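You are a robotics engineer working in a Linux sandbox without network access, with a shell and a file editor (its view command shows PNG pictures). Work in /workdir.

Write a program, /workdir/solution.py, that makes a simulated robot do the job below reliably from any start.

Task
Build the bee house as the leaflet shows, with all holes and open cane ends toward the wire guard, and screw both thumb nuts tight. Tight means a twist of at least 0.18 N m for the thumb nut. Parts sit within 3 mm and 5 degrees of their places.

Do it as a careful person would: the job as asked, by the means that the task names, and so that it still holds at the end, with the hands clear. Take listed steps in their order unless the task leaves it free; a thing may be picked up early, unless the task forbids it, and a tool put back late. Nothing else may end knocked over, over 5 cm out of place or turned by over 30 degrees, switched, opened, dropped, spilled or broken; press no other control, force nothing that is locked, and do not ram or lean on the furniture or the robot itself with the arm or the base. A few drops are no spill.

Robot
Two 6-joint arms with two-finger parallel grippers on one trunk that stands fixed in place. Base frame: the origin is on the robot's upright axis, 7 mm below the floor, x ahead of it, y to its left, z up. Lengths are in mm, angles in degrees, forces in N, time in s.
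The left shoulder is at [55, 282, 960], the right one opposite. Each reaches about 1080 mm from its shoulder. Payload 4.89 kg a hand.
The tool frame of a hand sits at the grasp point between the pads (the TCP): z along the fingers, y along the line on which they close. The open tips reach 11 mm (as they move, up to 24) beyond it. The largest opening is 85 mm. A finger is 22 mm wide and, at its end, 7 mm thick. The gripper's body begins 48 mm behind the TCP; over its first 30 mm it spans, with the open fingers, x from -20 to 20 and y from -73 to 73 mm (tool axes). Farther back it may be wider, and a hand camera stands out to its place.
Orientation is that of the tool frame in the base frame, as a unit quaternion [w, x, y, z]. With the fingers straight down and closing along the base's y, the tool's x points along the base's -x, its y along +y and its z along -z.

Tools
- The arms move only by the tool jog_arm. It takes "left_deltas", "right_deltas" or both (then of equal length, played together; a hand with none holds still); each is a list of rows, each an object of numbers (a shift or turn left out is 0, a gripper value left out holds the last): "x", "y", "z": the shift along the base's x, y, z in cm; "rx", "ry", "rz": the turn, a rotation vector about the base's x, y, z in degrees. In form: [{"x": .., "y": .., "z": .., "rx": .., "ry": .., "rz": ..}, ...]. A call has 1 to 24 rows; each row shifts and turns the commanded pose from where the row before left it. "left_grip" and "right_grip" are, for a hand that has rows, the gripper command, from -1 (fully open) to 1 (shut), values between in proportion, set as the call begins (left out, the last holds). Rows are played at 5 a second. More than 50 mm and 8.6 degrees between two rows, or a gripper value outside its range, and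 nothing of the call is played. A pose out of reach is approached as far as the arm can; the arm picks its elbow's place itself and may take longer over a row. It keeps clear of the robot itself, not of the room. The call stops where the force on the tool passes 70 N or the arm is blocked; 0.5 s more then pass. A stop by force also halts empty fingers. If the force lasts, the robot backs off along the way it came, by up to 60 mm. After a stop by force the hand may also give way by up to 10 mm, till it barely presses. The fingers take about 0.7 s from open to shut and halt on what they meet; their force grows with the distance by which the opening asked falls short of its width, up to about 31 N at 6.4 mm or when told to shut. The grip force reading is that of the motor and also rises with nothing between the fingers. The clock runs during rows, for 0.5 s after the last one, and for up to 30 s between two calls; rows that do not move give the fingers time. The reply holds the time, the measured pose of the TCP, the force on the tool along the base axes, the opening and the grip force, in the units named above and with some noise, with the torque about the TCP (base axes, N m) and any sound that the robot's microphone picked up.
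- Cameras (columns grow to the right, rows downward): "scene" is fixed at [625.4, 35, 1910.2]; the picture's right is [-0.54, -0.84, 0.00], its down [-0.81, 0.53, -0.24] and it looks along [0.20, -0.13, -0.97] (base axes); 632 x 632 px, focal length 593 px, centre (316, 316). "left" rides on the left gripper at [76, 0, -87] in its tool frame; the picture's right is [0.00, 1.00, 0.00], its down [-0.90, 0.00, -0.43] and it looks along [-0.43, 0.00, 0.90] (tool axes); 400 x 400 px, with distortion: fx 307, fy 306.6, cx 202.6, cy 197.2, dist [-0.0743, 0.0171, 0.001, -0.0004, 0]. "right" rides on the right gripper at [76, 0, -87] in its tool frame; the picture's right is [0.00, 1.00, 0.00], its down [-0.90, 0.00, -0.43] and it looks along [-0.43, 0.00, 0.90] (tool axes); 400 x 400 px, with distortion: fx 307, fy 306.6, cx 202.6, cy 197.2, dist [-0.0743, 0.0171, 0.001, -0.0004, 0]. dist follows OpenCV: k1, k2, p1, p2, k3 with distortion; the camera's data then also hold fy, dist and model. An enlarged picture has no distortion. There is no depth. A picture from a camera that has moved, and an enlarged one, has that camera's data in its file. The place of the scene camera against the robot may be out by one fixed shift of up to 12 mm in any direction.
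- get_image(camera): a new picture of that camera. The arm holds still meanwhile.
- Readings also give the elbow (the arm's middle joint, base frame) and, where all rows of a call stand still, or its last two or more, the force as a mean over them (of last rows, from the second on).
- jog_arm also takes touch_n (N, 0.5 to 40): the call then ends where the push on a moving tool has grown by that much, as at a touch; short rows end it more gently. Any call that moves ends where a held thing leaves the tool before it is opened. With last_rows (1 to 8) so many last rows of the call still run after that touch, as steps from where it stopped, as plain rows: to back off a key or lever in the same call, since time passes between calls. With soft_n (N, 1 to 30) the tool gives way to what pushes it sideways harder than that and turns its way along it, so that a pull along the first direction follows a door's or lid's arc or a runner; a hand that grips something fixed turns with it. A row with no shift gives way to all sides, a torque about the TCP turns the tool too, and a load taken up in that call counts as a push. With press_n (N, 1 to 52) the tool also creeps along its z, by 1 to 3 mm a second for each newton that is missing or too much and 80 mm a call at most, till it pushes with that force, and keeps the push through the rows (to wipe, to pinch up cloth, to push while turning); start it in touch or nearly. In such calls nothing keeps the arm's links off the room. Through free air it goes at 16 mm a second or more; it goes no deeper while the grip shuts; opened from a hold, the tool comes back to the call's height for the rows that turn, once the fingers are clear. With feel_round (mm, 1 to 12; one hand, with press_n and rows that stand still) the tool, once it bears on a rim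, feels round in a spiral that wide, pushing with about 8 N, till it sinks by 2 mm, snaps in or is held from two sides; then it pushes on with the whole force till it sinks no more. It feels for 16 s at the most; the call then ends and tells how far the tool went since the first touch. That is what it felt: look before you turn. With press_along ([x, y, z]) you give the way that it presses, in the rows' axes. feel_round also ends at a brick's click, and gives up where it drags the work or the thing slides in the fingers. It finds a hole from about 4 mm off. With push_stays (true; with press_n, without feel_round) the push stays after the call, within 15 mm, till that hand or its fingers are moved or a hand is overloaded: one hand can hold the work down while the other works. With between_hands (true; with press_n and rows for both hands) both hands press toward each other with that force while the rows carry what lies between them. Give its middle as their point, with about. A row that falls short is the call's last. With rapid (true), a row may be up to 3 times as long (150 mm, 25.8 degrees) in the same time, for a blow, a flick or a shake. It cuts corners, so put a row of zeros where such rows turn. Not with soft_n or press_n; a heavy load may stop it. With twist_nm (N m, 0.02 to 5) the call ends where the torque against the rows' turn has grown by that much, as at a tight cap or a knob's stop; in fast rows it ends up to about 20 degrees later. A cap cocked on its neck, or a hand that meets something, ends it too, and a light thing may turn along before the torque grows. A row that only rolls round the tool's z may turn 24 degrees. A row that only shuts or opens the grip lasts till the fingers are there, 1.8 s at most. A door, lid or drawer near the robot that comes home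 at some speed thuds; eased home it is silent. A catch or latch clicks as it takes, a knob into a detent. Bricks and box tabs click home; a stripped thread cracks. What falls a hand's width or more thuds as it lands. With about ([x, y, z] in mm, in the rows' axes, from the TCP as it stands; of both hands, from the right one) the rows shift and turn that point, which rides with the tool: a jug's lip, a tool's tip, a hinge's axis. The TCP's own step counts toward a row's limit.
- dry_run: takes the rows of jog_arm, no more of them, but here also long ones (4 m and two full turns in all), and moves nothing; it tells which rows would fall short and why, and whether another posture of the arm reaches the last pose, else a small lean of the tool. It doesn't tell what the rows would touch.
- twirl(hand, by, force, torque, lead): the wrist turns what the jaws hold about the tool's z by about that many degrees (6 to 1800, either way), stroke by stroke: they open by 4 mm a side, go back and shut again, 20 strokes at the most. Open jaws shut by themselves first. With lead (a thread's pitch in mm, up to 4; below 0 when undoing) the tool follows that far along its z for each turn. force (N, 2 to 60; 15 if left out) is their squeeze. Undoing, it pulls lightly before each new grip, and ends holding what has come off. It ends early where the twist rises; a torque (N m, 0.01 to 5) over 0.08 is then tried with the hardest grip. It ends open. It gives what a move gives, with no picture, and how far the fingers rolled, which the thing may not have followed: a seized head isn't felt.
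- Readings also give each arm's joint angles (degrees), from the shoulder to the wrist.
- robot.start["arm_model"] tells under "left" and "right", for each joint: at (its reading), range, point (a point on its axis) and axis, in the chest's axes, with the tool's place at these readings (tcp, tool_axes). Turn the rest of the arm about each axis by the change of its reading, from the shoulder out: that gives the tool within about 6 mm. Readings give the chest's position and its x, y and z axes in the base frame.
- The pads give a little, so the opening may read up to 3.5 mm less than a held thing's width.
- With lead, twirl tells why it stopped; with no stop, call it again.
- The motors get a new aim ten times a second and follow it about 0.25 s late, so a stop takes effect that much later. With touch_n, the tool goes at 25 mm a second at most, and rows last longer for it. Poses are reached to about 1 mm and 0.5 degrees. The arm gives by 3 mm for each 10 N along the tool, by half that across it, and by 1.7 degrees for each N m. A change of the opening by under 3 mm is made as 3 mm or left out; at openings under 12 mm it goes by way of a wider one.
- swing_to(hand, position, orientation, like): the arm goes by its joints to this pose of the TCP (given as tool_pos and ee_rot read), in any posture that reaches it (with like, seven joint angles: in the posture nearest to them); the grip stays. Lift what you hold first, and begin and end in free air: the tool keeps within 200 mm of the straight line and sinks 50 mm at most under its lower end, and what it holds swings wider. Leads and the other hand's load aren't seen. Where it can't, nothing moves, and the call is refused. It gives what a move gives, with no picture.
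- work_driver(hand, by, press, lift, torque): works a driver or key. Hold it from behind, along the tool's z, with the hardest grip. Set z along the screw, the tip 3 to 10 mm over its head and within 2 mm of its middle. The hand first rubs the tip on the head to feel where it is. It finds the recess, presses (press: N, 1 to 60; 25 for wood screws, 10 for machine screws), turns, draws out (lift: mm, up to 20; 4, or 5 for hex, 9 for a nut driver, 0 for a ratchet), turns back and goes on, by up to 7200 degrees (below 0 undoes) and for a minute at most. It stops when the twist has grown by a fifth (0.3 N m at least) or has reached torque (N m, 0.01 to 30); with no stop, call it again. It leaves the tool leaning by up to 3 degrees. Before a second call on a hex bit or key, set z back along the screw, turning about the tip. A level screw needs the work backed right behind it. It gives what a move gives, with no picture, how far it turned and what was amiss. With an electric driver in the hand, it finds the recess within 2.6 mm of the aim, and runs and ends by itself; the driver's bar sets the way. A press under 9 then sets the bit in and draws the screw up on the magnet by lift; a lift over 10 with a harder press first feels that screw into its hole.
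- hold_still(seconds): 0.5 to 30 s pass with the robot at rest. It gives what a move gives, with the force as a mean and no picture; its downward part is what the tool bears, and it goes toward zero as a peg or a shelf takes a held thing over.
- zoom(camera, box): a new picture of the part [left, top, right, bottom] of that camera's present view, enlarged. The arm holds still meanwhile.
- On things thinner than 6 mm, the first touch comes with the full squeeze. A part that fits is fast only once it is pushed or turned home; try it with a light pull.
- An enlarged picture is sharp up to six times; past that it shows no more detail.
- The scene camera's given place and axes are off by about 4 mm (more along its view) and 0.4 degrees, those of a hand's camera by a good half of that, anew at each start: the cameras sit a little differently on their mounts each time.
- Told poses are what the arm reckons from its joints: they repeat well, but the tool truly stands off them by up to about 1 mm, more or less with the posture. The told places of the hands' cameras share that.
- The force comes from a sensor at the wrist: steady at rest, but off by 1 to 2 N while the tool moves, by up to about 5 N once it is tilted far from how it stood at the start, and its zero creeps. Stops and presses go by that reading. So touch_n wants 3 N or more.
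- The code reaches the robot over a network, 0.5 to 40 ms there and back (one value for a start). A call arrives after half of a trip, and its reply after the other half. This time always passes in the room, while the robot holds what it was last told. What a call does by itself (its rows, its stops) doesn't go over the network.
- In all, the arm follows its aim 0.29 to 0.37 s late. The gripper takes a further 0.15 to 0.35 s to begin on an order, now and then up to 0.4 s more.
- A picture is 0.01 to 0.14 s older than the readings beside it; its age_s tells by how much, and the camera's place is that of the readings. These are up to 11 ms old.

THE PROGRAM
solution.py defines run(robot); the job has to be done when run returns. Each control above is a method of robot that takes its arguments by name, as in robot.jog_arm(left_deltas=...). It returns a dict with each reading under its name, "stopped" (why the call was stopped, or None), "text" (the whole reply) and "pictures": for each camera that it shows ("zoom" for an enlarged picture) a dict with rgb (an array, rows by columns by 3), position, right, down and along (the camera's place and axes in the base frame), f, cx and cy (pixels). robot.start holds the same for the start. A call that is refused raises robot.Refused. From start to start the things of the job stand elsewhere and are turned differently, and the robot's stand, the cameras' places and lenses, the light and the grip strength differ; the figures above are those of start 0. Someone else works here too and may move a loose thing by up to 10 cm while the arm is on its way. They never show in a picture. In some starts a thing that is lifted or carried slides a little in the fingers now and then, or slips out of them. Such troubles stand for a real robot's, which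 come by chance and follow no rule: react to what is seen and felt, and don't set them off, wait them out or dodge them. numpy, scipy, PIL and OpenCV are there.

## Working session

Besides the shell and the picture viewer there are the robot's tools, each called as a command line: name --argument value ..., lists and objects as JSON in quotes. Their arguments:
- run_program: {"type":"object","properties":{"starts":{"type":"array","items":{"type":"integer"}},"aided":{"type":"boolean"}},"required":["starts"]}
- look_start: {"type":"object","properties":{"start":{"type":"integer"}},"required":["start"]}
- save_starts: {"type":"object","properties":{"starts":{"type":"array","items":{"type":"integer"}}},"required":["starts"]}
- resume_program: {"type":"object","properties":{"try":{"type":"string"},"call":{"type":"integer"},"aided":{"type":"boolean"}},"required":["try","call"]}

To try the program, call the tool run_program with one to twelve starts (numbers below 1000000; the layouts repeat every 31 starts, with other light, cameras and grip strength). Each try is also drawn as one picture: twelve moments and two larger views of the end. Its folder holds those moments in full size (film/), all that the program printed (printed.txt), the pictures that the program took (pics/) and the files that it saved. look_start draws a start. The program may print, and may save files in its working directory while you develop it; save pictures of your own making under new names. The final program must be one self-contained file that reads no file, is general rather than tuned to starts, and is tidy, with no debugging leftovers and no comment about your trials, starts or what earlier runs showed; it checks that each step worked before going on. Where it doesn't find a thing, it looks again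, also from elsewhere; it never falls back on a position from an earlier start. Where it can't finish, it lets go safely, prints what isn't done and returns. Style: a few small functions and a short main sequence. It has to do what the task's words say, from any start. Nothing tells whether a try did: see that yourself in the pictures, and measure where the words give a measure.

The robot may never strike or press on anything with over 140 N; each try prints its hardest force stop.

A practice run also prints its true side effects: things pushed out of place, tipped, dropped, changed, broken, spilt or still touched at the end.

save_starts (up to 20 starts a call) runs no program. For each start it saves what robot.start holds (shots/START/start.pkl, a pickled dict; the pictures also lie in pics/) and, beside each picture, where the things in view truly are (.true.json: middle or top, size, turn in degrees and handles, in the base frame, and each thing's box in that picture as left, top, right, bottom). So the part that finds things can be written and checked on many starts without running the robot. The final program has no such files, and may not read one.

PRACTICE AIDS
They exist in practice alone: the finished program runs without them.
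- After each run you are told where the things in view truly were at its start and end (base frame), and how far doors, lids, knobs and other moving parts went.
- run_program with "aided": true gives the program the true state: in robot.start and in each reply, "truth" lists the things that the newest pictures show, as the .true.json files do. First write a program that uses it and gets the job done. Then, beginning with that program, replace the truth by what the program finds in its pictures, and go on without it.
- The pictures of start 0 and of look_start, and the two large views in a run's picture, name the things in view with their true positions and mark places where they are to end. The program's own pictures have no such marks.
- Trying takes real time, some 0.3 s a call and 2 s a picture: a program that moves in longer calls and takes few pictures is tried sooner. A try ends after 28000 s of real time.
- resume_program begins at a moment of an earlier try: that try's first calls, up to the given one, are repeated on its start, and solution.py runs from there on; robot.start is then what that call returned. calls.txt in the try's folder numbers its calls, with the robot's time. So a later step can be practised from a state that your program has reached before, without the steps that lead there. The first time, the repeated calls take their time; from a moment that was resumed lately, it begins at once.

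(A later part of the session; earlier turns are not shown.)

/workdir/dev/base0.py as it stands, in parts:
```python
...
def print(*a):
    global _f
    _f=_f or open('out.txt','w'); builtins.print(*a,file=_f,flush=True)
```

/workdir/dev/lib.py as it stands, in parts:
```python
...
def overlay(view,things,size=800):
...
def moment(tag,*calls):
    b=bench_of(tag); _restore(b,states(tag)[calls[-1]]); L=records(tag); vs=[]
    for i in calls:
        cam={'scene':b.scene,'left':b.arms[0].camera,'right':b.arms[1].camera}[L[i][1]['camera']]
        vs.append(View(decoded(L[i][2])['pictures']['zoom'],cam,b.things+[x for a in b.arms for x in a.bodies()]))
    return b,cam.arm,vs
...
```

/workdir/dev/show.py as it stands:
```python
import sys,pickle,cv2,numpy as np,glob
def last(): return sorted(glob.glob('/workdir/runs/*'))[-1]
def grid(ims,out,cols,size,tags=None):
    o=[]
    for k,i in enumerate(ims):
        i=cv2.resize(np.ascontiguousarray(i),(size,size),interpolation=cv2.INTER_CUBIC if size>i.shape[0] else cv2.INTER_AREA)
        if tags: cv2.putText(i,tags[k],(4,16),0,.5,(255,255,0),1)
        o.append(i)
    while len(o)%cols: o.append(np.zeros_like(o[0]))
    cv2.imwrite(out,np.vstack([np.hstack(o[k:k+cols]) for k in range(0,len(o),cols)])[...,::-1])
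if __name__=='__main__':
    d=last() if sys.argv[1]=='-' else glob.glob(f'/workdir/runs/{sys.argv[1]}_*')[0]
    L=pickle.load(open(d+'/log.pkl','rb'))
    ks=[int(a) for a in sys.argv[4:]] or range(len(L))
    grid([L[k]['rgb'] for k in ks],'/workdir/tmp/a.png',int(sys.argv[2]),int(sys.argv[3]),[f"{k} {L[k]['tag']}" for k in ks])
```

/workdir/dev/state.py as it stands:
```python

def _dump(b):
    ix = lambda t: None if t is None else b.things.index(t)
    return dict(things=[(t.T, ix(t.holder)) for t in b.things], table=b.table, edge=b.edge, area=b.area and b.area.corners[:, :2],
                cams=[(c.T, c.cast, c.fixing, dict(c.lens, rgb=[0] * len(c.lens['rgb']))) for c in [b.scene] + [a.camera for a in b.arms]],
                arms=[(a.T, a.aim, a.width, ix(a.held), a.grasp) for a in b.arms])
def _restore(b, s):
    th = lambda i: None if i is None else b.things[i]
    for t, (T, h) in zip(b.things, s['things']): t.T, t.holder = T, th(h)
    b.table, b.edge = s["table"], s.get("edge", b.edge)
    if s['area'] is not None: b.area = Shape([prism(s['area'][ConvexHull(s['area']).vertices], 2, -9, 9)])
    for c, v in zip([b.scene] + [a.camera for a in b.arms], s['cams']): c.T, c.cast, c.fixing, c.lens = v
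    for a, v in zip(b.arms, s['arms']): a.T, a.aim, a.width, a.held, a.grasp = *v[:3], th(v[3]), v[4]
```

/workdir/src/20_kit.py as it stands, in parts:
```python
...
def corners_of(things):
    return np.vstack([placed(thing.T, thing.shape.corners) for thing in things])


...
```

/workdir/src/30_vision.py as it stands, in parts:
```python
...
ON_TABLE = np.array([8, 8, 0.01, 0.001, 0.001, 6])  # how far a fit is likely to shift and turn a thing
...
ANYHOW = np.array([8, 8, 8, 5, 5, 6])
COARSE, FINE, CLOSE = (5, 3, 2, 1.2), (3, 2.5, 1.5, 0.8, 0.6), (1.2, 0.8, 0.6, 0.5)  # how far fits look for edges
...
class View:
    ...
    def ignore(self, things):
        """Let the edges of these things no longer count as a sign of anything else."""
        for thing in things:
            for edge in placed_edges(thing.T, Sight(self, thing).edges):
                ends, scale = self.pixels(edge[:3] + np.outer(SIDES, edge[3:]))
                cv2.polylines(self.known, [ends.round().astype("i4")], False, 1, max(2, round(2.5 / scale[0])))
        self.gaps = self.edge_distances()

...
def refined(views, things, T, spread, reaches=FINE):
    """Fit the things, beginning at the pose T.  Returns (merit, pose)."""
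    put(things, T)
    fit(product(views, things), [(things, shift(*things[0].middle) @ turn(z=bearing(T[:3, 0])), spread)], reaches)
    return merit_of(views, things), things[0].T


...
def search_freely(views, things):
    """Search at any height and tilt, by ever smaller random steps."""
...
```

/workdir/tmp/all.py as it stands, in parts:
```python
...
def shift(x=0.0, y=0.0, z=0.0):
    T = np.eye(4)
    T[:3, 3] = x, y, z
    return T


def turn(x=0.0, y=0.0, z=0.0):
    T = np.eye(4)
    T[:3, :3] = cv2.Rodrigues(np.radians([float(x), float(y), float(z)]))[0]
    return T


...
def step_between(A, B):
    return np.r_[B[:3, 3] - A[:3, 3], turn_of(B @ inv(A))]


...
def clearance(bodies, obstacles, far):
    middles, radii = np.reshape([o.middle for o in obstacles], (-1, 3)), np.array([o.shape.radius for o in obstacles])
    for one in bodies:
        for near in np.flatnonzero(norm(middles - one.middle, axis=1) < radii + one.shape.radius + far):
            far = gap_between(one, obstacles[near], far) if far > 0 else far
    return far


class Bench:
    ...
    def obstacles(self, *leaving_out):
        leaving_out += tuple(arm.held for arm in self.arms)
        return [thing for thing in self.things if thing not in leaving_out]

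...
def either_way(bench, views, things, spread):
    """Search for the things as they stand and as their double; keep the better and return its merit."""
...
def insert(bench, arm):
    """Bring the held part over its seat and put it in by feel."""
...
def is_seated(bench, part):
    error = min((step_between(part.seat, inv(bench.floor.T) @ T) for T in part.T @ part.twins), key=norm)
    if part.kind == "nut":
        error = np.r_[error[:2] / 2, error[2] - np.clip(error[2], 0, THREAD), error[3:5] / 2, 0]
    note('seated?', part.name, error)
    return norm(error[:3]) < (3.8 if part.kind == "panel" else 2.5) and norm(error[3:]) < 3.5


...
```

```bash
cd /workdir; cat > tmp/t.py <<'E'
import sys; sys.path.insert(0,"/workdir/dev")
from lib import *
def cur(b): return next(p for p in b.parts if p.holder is not b.floor)
ims=[]
b,_,vs=moment('041:262',359,361); t=cur(b)
for v in vs: v.ignore(b.obstacles(t))
T0=t.T
print(search_freely(vs,[t]),step_between(shift(z=b.table),t.T),corners_of([t])[:,2].min()-b.table,clearance([t],b.obstacles(t),9))
ims+=[overlay(v,[t],500) for v in vs]
b,_,vs=moment('041:262',388); t=cur(b); T0=t.T
for v in vs: v.ignore([o for o in b.obstacles(t) if o.name==t.name])
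ims+=[overlay(v,[t],500) for v in vs]
print(refined(vs,[t],T0,ON_TABLE,COARSE)[0]); is_seated(b,t); t.T=T0
print(either_way(b,vs,[t],ON_TABLE)); is_seated(b,t)
ims+=[overlay(v,b.house+[t],500) for v in vs]
b,_,vs=moment('041:272',81); t=cur(b); t.T=shift(893.6,-327.45,b.table+177.7)@turn(z=-9.3)
vs[0].ignore(b.obstacles(t)); T0=t.T
print(refined(vs,[t],T0,ANYHOW,COARSE)[0],step_between(shift(z=b.table),t.T)); ims+=[overlay(v,[t],500) for v in vs]; t.T=T0
t0=time.time(); print(search_freely(vs,[t]),step_between(shift(z=b.table),t.T),time.time()-t0); ims+=[overlay(v,[t],500) for v in vs]
tiles(ims,'/workdir/tmp/a.png',3,500,['']*6)
E
python tmp/t.py | cut -c1-220
```

```text
0.8758741258741258 [ 600.33 -213.9     8.59   -1.37   -9.8    87.04] -3.325354038064688 -0.71495676
0.6608843537414967
seated? thin cane [  1.29  -7.25   0.74   0.     0.   179.63]
either [0.68 0.53 0.53 0.44 0.51 0.42 0.68 0.43 0.68]
0.6834975369458127
seated? thin cane [  1.26 -20.84   0.76   0.     0.   179.7 ]
0.8865284974093265 [ 894.38 -329.66  162.54    0.6     7.4    -9.4 ]
0.8877806563039724 [ 894.45 -329.8   162.25    0.58    7.38   -9.39] 4.035791873931885
```

View /workdir/tmp/a.png

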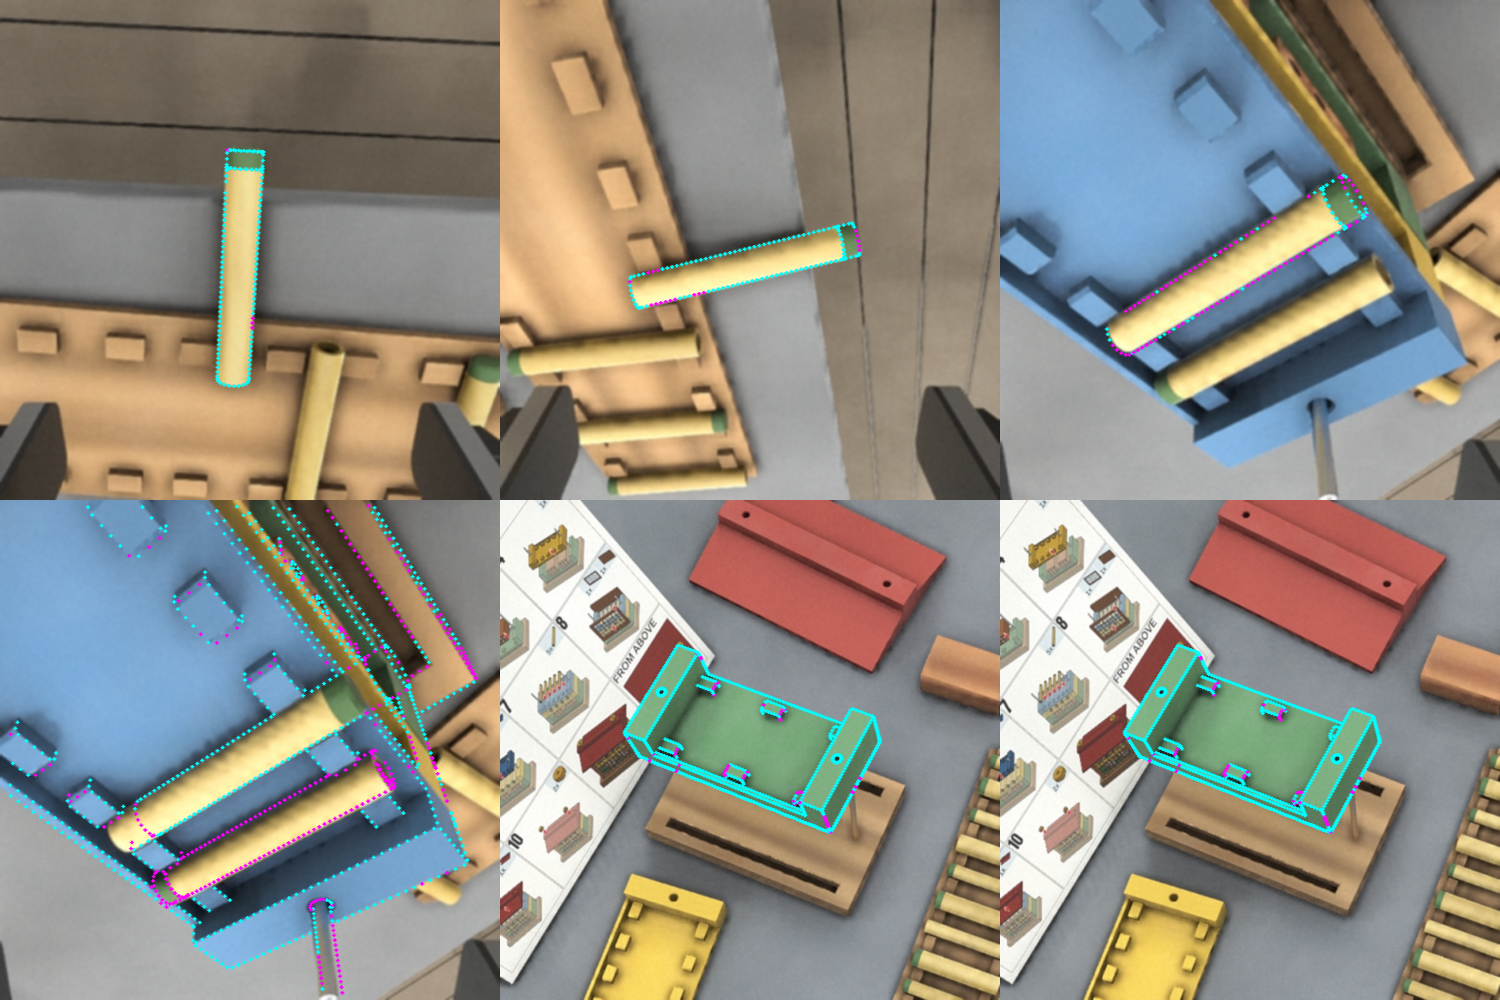

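```bash
cd /workdir && ls && ls src dev && wc -l src/* && cat tmp/t.py && cat dev/build.sh
```

```text
__pycache__
dev
pics
runs
shots
solution.py
src
start0
tmp
dev:
base0.py
blocked.py
build.sh
coarse.py
cp.py
dims.py
errs.py
ev.py
flayers.py
fp.py
layers.py
lib.py
margins.py
mkresume.py
mont.py
moves.py
pics.py
seats.py
show.py
state.py
strokes.py
tile.py
tr.py
unused.py
wrap.py

src:
10_geometry.py
20_kit.py
30_vision.py
40_arm.py
50_bench.py
55_survey.py
60_plan.py
70_skills.py
80_main.py
  155 src/10_geometry.py
  163 src/20_kit.py
  332 src/30_vision.py
  210 src/40_arm.py
  136 src/50_bench.py
  236 src/55_survey.py
  310 src/60_plan.py
  340 src/70_skills.py
   62 src/80_main.py
 1944 total
import sys; sys.path.insert(0,"/workdir/dev")
from lib import *
def cur(b): return next(p for p in b.parts if p.holder is not b.floor)
ims=[]
b,_,vs=moment('041:262',359,361); t=cur(b)
for v in vs: v.ignore(b.obstacles(t))
T0=t.T
print(search_freely(vs,[t]),step_between(shift(z=b.table),t.T),corners_of([t])[:,2].min()-b.table,clearance([t],b.obstacles(t),9))
ims+=[overlay(v,[t],500) for v in vs]
b,_,vs=moment('041:262',388); t=cur(b); T0=t.T
for v in vs: v.ignore([o for o in b.obstacles(t) if o.name==t.name])
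ims+=[overlay(v,[t],500) for v in vs]
print(refined(vs,[t],T0,ON_TABLE,COARSE)[0]); is_seated(b,t); t.T=T0
print(either_way(b,vs,[t],ON_TABLE)); is_seated(b,t)
ims+=[overlay(v,b.house+[t],500) for v in vs]
b,_,vs=moment('041:272',81); t=cur(b); t.T=shift(893.6,-327.45,b.table+177.7)@turn(z=-9.3)
vs[0].ignore(b.obstacles(t)); T0=t.T
print(refined(vs,[t],T0,ANYHOW,COARSE)[0],step_between(shift(z=b.table),t.T)); ims+=[overlay(v,[t],500) for v in vs]; t.T=T0
t0=time.time(); print(search_freely(vs,[t]),step_between(shift(z=b.table),t.T),time.time()-t0); ims+=[overlay(v,[t],500) for v in vs]
tiles(ims,'/workdir/tmp/a.png',3,500,['']*6)
#!/bin/bash
# build.sh final | dev [probe.py]
cd /workdir
if [ "$1" = final ]; then cat src/*.py | grep -v '^\s*note(' > solution.py; else cat src/*.py dev/state.py $2 dev/wrap.py > solution.py; fi
python -m py_compile solution.py && wc -l solution.py
```

```bash
cd /workdir && cat src/50_bench.py src/55_survey.py
```

```text
# ------------------------------------------------------------------------------------ the bench

def gap_between(a, b, far):
    """Roughly the distance between two things, up to far."""
    for one, other in ((a, b), (b, a)):
        T, low, high = inv(other.T) @ one.T, other.shape.low - far, other.shape.high + far
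        corners = placed(T, one.shape.corners)
        if (corners.min(0) > high).any() or (corners.max(0) < low).any():
            break
        points = placed(T, one.shape.wire)
        far = other.shape.distance(points[((points > low) & (points < high)).all(1)]).min(initial=far)
        if far <= 0:
            break
    return far


def clearance(bodies, obstacles, far):
    middles, radii = np.reshape([o.middle for o in obstacles], (-1, 3)), np.array([o.shape.radius for o in obstacles])
    for one in bodies:
        for near in np.flatnonzero(norm(middles - one.middle, axis=1) < radii + one.shape.radius + far):
            far = gap_between(one, obstacles[near], far) if far > 0 else far
    return far


class Bench:
    """The robot and all that is known of the things on its table."""

    def __init__(self, robot):
        self.robot, self.scene = robot, Camera(robot, "scene")
        self.arms = [Arm(robot, "left"), Arm(robot, "right")]
        self.floor, self.rack, self.stand, self.leaflet = make_floor(), make_rack(), make_stand(), make_leaflet()
        self.parts = make_parts()
        self.things = [self.leaflet, self.floor, self.rack, self.stand, *self.parts]
        self.table = 740.0  # a usual height, till it has been measured
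        self.edge = shift(-999)  # on the table's front edge, with x pointing inward; out of reach till it has been seen
        self.area = None

    def mark_area(self):
        """The table surely reaches as far as the things on it stand."""
        feet = corners_of(self.things)[:, :2]
        self.area = Shape([prism(feet[ConvexHull(feet).vertices], 2, -9, 9)])

    def of_kind(self, *kinds):
        return [thing for kind in kinds for thing in self.things if thing.kind == kind]

    def lot(self, thing):
        """The thing and all that rests in it."""
        return [thing] + [part for part in self.parts if part.holder is thing]

    @property
    def house(self):
        return self.lot(self.floor)

    def obstacles(self, *leaving_out):
        leaving_out += tuple(arm.held for arm in self.arms)
        return [thing for thing in self.things if thing not in leaving_out]

    def supports(self, thing):
        """Whether the thing would rest on something, neither floating nor sunk into the table."""
        height = corners_of([thing])[:, 2].min() - self.table
        return height > -3 and clearance([thing], self.obstacles(*self.lot(thing)), min(height, 3)) < 3

    def off_table(self, thing):
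        """How far a thing is over the table or in front of it."""
        corners = corners_of([thing])
        return max(corners[:, 2].min() - self.table, ((self.edge[:3, 3] - corners) @ self.edge[:3, 0]).min())

    def room(self, arm, T, width, obstacles, load=None, far=20.0):
        """How far the arm at a pose, with a load (thing, grasp), keeps off obstacles and table."""
        bodies = arm.bodies(T, width)
        far = min(far, *map(self.off_table, bodies))
        return clearance(bodies + ([body(load[0].shape, T @ inv(load[1]))] if load else []), obstacles, far)

    def route(self, arm, A, B, width, obstacles, load=None):
        """The lowest clear way up, across and down from one tool pose to another, or None."""
        def clear(poses, margin):
            return all(self.room(arm, T, width, obstacles, load, margin) >= margin for T in poses)

        margins = [self.room(arm, T, width, obstacles, load, 16) for T in (A, B)]
        margins = min(margins[0], 0.7 * margins[0]) - 0.5, max(0, 0.7 * margins[1] - 0.5)
        for lift, long_way in sorted(product(range(0, 330, 30), (False, True)), key=lambda way: way[0] + 400 * way[1]):
            above = [shift(z=max(A[2, 3], B[2, 3]) + lift - T[2, 3]) @ T for T in (A, B)]
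            tops = [arm.drawn_in(T) for T in above]
            legs = [(A, above[0], False), (*tops, long_way), (above[1], B, False)]
            up, across, down = ([arm.drawn_in(T) for T in line(P, Q, 20, way)] for P, Q, way in legs)
            if ((arm.spare_reach(np.array(across)) > -5).all() and clear(tops + across, 16)
                    and clear(up, margins[0]) and clear(down, margins[1])):
                poses = [T for P, Q, way in legs if not np.allclose(P, Q) for T in line(P, Q, 42, way)]
                return [arm.drawn_in(T) for T in poses] + [B]
        return None

    def in_the_way(self, arm):
        other_arm = [b for other in self.arms if other is not arm for b in other.bodies()]
        return [thing for thing in self.things if thing is not arm.held] + other_arm

    def travel(self, arm, T, width=None):
        """Take the arm to a pose, and its fingers to an opening, around everything else."""
        load = arm.held and (arm.held, arm.grasp)
        way = self.route(arm, arm.aim, T, max(arm.width, width or 0), self.in_the_way(arm), load)
        if way is None:
            raise Trouble(f"there is no clear way for the {arm.name} arm")
        arm.move(way, width)

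    def park(self, sparing=None):
        """Draw the idle arms back from the table."""
        for arm in self.arms:
            if arm is not sparing and not arm.held and not arm.at_home:
                self.travel(arm, arm.home)

    def look(self, camera, points=None, margin=15.0):
        robot = [b for arm in self.arms for b in arm.bodies()]
        return View(camera.picture(points, margin), camera, self.things + robot)

    def view_from_hand(self, things, arms, liking, margin):
        """Look at things from the free viewpoint whose line of sight is liked best."""
        corners, choices = corners_of(things), []
        middle = (corners.min(0) + corners.max(0)) / 2
        distance = max(200, 1.7 * norm(corners - middle, axis=1).max() + 50)
        for arm, yaw, lean, farther in product(arms, range(0, 360, 15), (-25, 0, 20, 40), (0, 60, 130)):
            camera = turn(z=yaw) @ DOWN @ turn(y=-lean) @ arm.camera.fixing
            sight = camera[:3, :3] @ unit(np.array([0, -0.1, 1]))
            camera[:3, 3] = middle - (distance + farther) * sight
            T = camera @ inv(arm.camera.fixing)
            effort = norm(turn_of(T @ inv(arm.T))) / 400 + norm(middle - arm.shoulder) / 300 + farther / 200
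            if arm.spare_reach(T) > 0 and abs(arm.spin_of(T)) < 150:
                hidden = np.any([hidden_by(t, corners, camera[:3, 3], -3) for t in self.obstacles(*things)], axis=0)
                choices.append((effort + (lean > 20) + 3 * hidden.mean() - liking(sight), arm, T))
        for _, arm, T in sorted(choices, key=lambda choice: choice[0]):
            busy = [b for other in self.arms if other.held for b in [other.held, *other.bodies()]]
            if self.room(arm, T, 85, self.obstacles() + busy, far=40) >= 40:
                self.park(arm)
                self.travel(arm, T, 85)
                return self.look(arm.camera, corners, margin)
        raise Trouble(f"no hand can get a view of the {things[0].name}")


# -------------------------------------------------------------------------------------- survey

LARGE = ("tray", "panel", "roof")


def overviews(bench, place=None):
    """More and more pictures of the table: round a place, of all of it, then from the hands."""
    for points in [None] if place is None else [np.array([place, [*place[:2], bench.table]]), None]:
        bench.park()
        yield bench.look(bench.scene, points, 190)
    posts = grid((540, 740), range(-600, 601, 240), [bench.table + 350])
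    for post in posts if place is None else posts[np.argsort(norm(posts + [130, 0, 0] - place, axis=1))]:
        arm = min(bench.arms, key=lambda arm: norm(post - arm.shoulder))
        bench.park(arm)
        bench.travel(arm, arm.drawn_in(shift(*post) @ DOWN), 85)
        yield bench.look(arm.camera)


def either_way(bench, views, things, spread):
    """Search for the things as they stand and as their double; keep the better and return its merit."""
    def rated(merit):
        return merit * (spread is not ANYHOW or bench.supports(first)), first.T

    first, found = things[0], []
    for T in first.T @ first.doubles:
        put(things, T)
        found.append(rated(search_freely(views, things) if spread is ANYHOW else search_near(views, things, spread)))
    found += [rated(refined(views, things, T @ double, spread)[0]) for _, T in found for double in first.doubles[1:]]
    note('either', np.array([m for m, _ in found]))
    return keep_best(things, found)


def inspect(bench, thing, arms, spread=ON_TABLE, least=FOUND):
    """Measure a roughly known thing from near by.  Returns the views, or none if it isn't there."""
    def showing_an_end(sight):
        return -3 * sight[2] - weight * abs(abs(sight @ depth) - slant)

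    def from_another_side(sight):
        return -12 * abs(sight @ unit(thing.middle - views[0].T[:3, 3]) - 0.75)

    lot, depth = bench.lot(thing), thing.T[:3, 1]
    slant, margin = 0.6 if thing.kind == "block" else 0.4, 50 if spread is ANYHOW else 35
    weight = 8 * (1 - abs(depth[2])) * (thing.kind in ("tray", "block", "cane", "panel") or thing is bench.stand)
    try:
        views = [bench.view_from_hand(lot, arms, showing_an_end, margin)]
        if spread is ANYHOW:
            views.append(bench.view_from_hand(lot, [views[0].camera.arm], from_another_side, margin))
    except Trouble:
        return []
    for view in views:
        view.ignore([other for other in bench.obstacles(*lot) if spread is ANYHOW or other.name == thing.name])
    merit = either_way(bench, views, lot, spread)
    note('inspect', thing.name, views[0].camera.name, round(merit, 2), step_between(shift(z=bench.table), thing.T), bench.supports(thing))
    return views if merit > least else []


def sightings(bench, thing, view, last):
    """The poses in which the view may show the thing, the likeliest first."""
    def search(rests, stacked):
        return [(search_table(view, lot, facing @ rest, bench.table, stacked) - 0.05 * stacked, thing.T)
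                for rest in rests]

    lot, facing = bench.lot(thing), turn(z=bearing(last[:3, 0]))
    view.ignore(bench.obstacles(*lot))
    found = search(thing.rests, False)
    if thing in bench.parts:
        found += search(thing.rests, True)
        found += [refined([view], lot, T, ON_TABLE, COARSE) for T in (last, bench.floor.T @ thing.seat)]
    if thing.kind in LARGE and max(merit for merit, _ in found) < FOUND:
        found += search([thing.grounded(lean @ thing.rests[-1]) for lean in LEANS], True)
    note('FIND', thing.name, view.camera.name, *[f"{m:.2f} {step_between(shift(z=bench.table), T).round().astype(int)}" for m, T in sorted(found, key=lambda g: -g[0])[:4]])
    return [T for merit, T in sorted(found, key=lambda guess: -guess[0])[:3] if merit > FOUND / 2]


def find(bench, thing):
    """Find a thing that is not where it should be, however it lies."""
    while corners_of([thing])[:, 2].min() > bench.table and not bench.supports(thing):  # it has fallen
        put(bench.lot(thing), shift(z=-2) @ thing.T)
    lot, last = bench.lot(thing), thing.T
    spread = ANYHOW if thing in bench.parts else ON_TABLE
    for count, view in enumerate(overviews(bench, thing.middle if thing.middle[2] > bench.table else None)):
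        for T in sightings(bench, thing, view, last):
            put(lot, T)
            if inspect(bench, thing, bench.arms, spread, max(FOUND, SURE - 0.06 * count)):
                return
        put(lot, NOWHERE)
    put(lot, last)
    raise Trouble(f"the {thing.name} can't be found")


def locate(bench, thing):
    """Measure a thing anew, wherever it is.  A view counts only if it was aimed at where the thing turns out to be."""
    before, least = thing.T, SURE if thing in bench.parts else FOUND
    for _ in range(2):
        aim = thing.middle
        if not (bench.supports(thing) and inspect(bench, thing, bench.arms, least=least)):
            break
        if norm(thing.middle - aim) < 20:
            return
    put(bench.lot(thing), before)
    find(bench, thing)


def find_table_edge(bench):
    """Find the line in front of all the things at which the table's colour ends.  Returns a pose under it."""
    def colours(points):
        pixels = view.pixels(points * [1, 1, 0] + bench.table * UP)[0].astype("f4")
        return np.log(10 + cv2.remap(view.image, pixels, None, cv2.INTER_LINEAR, borderMode=cv2.BORDER_REPLICATE))

    view, ways = next(overviews(bench)), [turn(z=yaw) for yaw in np.arange(-22, 22, 0.25)]
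    lines = np.array([way @ shift((bench.area.corners @ way[:3, 0]).min() - gap)
                      for way in ways for gap in range(-5, 145)])
    points = lines[:, None, :3, 3] + np.arange(-400, 401, 20)[:, None] * lines[:, None, :3, 1]
    outside, inside = (colours(points + 3 * side * lines[:, None, :3, 0]) for side in SIDES)
    grey = np.median(colours(bench.area.wire[None]), axis=1)
    merits = np.median(norm(outside - inside, axis=2) - 1.5 * norm(inside - grey, axis=2), axis=1)
    note('edge', merits.max(), step_between(np.eye(4), lines[merits.argmax()]), merits.argmax() % 150, merits.reshape(-1, 150).max(0)[abs(np.arange(150) - merits.argmax() % 150) > 9].max())
    if merits.max() < 0.15:
        raise Trouble("the table's edge can't be found")
    return lines[merits.argmax()]


def in_rack(cane, nest):
    return shift(RACK_PITCH * nest, 0, 6 + cane.shape.high[2])


def fill_holders(bench):
    """Assume canes in the rack and panels in the stand, to search for each lot as a whole."""
    for cane, nest in zip(bench.of_kind("cane"), (-3, -1, 1, 3, -4, -2, 0, 2, 4)):
        cane.holder, cane.T = bench.rack, in_rack(cane, nest)
    for panel, side in zip(bench.of_kind("panel"), SIDES):
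        panel.holder, panel.T = bench.stand, shift(0, 22 * side, 6)


def sort_canes(bench, views):
    """Find in which nest of the rack each cane lies, and which way round.  Returns those not there."""
    def best_of(poses):
        return best_guess(views, [cane], guesses(views, [cane], poses, shifts, 1.5), ON_TABLE / 4, FINE)

    nests, canes = set(range(-4, 5)), bench.of_kind("cane")
    shifts = grid(range(-4, 5), range(-10, 11)) @ bench.rack.T[:3, :3].T
    for cane in canes:
        cane.T = NOWHERE
    for cane in canes:
        best_of([bench.rack.T @ in_rack(cane, nest) @ way for nest in nests for way in cane.doubles])
        merit = best_of(cane.T @ cane.doubles)
        note(cane.name, round(merit, 2), step_between(np.eye(4), inv(bench.rack.T) @ cane.T))
        if merit > FOUND:
            nests.discard(round((inv(bench.rack.T) @ cane.T)[0, 3] / RACK_PITCH))
        else:
            cane.holder, cane.T = None, NOWHERE
    refined(views, [bench.rack], bench.rack.T, ON_TABLE, COARSE)
    return [cane for cane in canes if not cane.holder]


def calibrate_on_pads(arm):
    """Find where the hand's camera sits from how it sees its own finger pads."""
    pairs, shifts = [], grid(*[range(-10, 11)] * 3)
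    for width in (20, 50, 85):
        arm.grip(width)
        pads = body(pad_shape(arm.width), arm.T)
        pairs.append((View(arm.camera.picture(corners_of([pads]), 9), arm.camera, []), pads))
    score = sum(edge_score(view, placed_edges(pads.T, Sight(view, pads).edges), shifts, 1.5) for view, pads in pairs)
    arm.camera.T = arm.camera.T @ shift(*-shifts[score.argmax()] @ pairs[0][0].T[:3, :3])
    fit(pairs, [([arm.camera], None, np.repeat([1, 0.1], 3))], (0.7, 0.5, 0.4))
    return pairs


def calibrate_hand(bench, arm):
    """Find how the hand's camera is mounted.  Returns the table's height as this hand sees it."""
    for thing in sorted(bench.of_kind("tray", "roof", "floor"), key=lambda thing: norm(thing.middle - arm.shoulder)):
        bench.view_from_hand([thing], [arm], lambda sight: 0, 60)
        pairs = calibrate_on_pads(arm)
        if views := inspect(bench, thing, [arm], AT_ANY_HEIGHT):
            for side in SIDES:
                views.append(bench.view_from_hand([thing], [arm], lambda sight: 3 * min(0.5, side * sight[1]), 12))
            freedoms = [([arm.camera], None, np.repeat([1, 0.3], 3)), ([thing], shift(*thing.middle), AT_ANY_HEIGHT)]
            fit(pairs + [(view, thing) for view in views], freedoms, CLOSE)
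            note('mount', arm.name, step_between(np.eye(4), arm.camera.T), [round(merit_of([view], [thing]), 2) for view in views], thing.T[2, 3])
            if all(Sight(view, thing).hits().mean() > 0.65 for view in views):
                return thing.T[2, 3]
    raise Trouble(f"the {arm.name} hand's camera could not be calibrated")


def calibrate_scene(bench):
    """Find how the scene camera is mounted from the things that the hands have measured."""
    view, things, true = next(overviews(bench)), bench.of_kind("floor", "roof", "tray", "block"), bench.floor.T
    search_near([view], things, np.repeat([10, 0.5], 3))
    bench.scene.T = inv(view.told) @ true @ inv(bench.floor.T) @ view.T
    put(things, true)
    fit(product([view], things), [([bench.scene], None, np.repeat([10, 0.5], 3))], COARSE)
    search_near([view], [bench.leaflet])
    note('scene', step_between(np.eye(4), bench.scene.T), merit_of([view], things))


def spot_all(bench, things):
    """Find roughly where the things stand, from as many overviews as that takes."""
    missing = list(things)
    for view in overviews(bench):
        for thing in list(missing):
            merit = search_table(view, bench.lot(thing), thing.rests[0], bench.table)
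            note('coarse', view.camera.name, thing.name, round(merit, 2))
            if merit > FOUND:
                view.ignore(bench.lot(thing))
                missing.remove(thing)
            else:
                put(bench.lot(thing), NOWHERE)
        if not missing:
            return
    raise Trouble(f"the {missing[0].name} can't be found")


def survey(bench):
    """Draw the arms back, find everything from above and measure it from the hands."""
    for arm in bench.arms:
        over_home = shift(z=max(0, arm.T[2, 3] - arm.home[2, 3])) @ arm.home
        arm.move(line(arm.aim, over_home) + line(over_home, arm.home))
    fill_holders(bench)
    things = [*bench.of_kind("roof", "floor"), bench.rack, *bench.of_kind("tray"), bench.stand,
              *bench.of_kind("block", "nut")]
    spot_all(bench, [bench.leaflet, *things])
    bench.table = np.mean([calibrate_hand(bench, arm) for arm in bench.arms])
    for thing in (bench.leaflet, *things):
        put(bench.lot(thing), shift(z=bench.table - thing.T[2, 3]) @ thing.T)
    seen = {thing: inspect(bench, thing, bench.arms) for thing in sorted(things, key=lambda thing: thing.T[1, 3])}
    lost = [thing for thing in things if not seen[thing]]
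    for thing in lost:
        put(bench.lot(thing), NOWHERE)
    for thing in lost:
        find(bench, thing)
    calibrate_scene(bench)
    for cane in sort_canes(bench, seen[bench.rack] or inspect(bench, bench.rack, bench.arms)):
        find(bench, cane)
    bench.mark_area()
```

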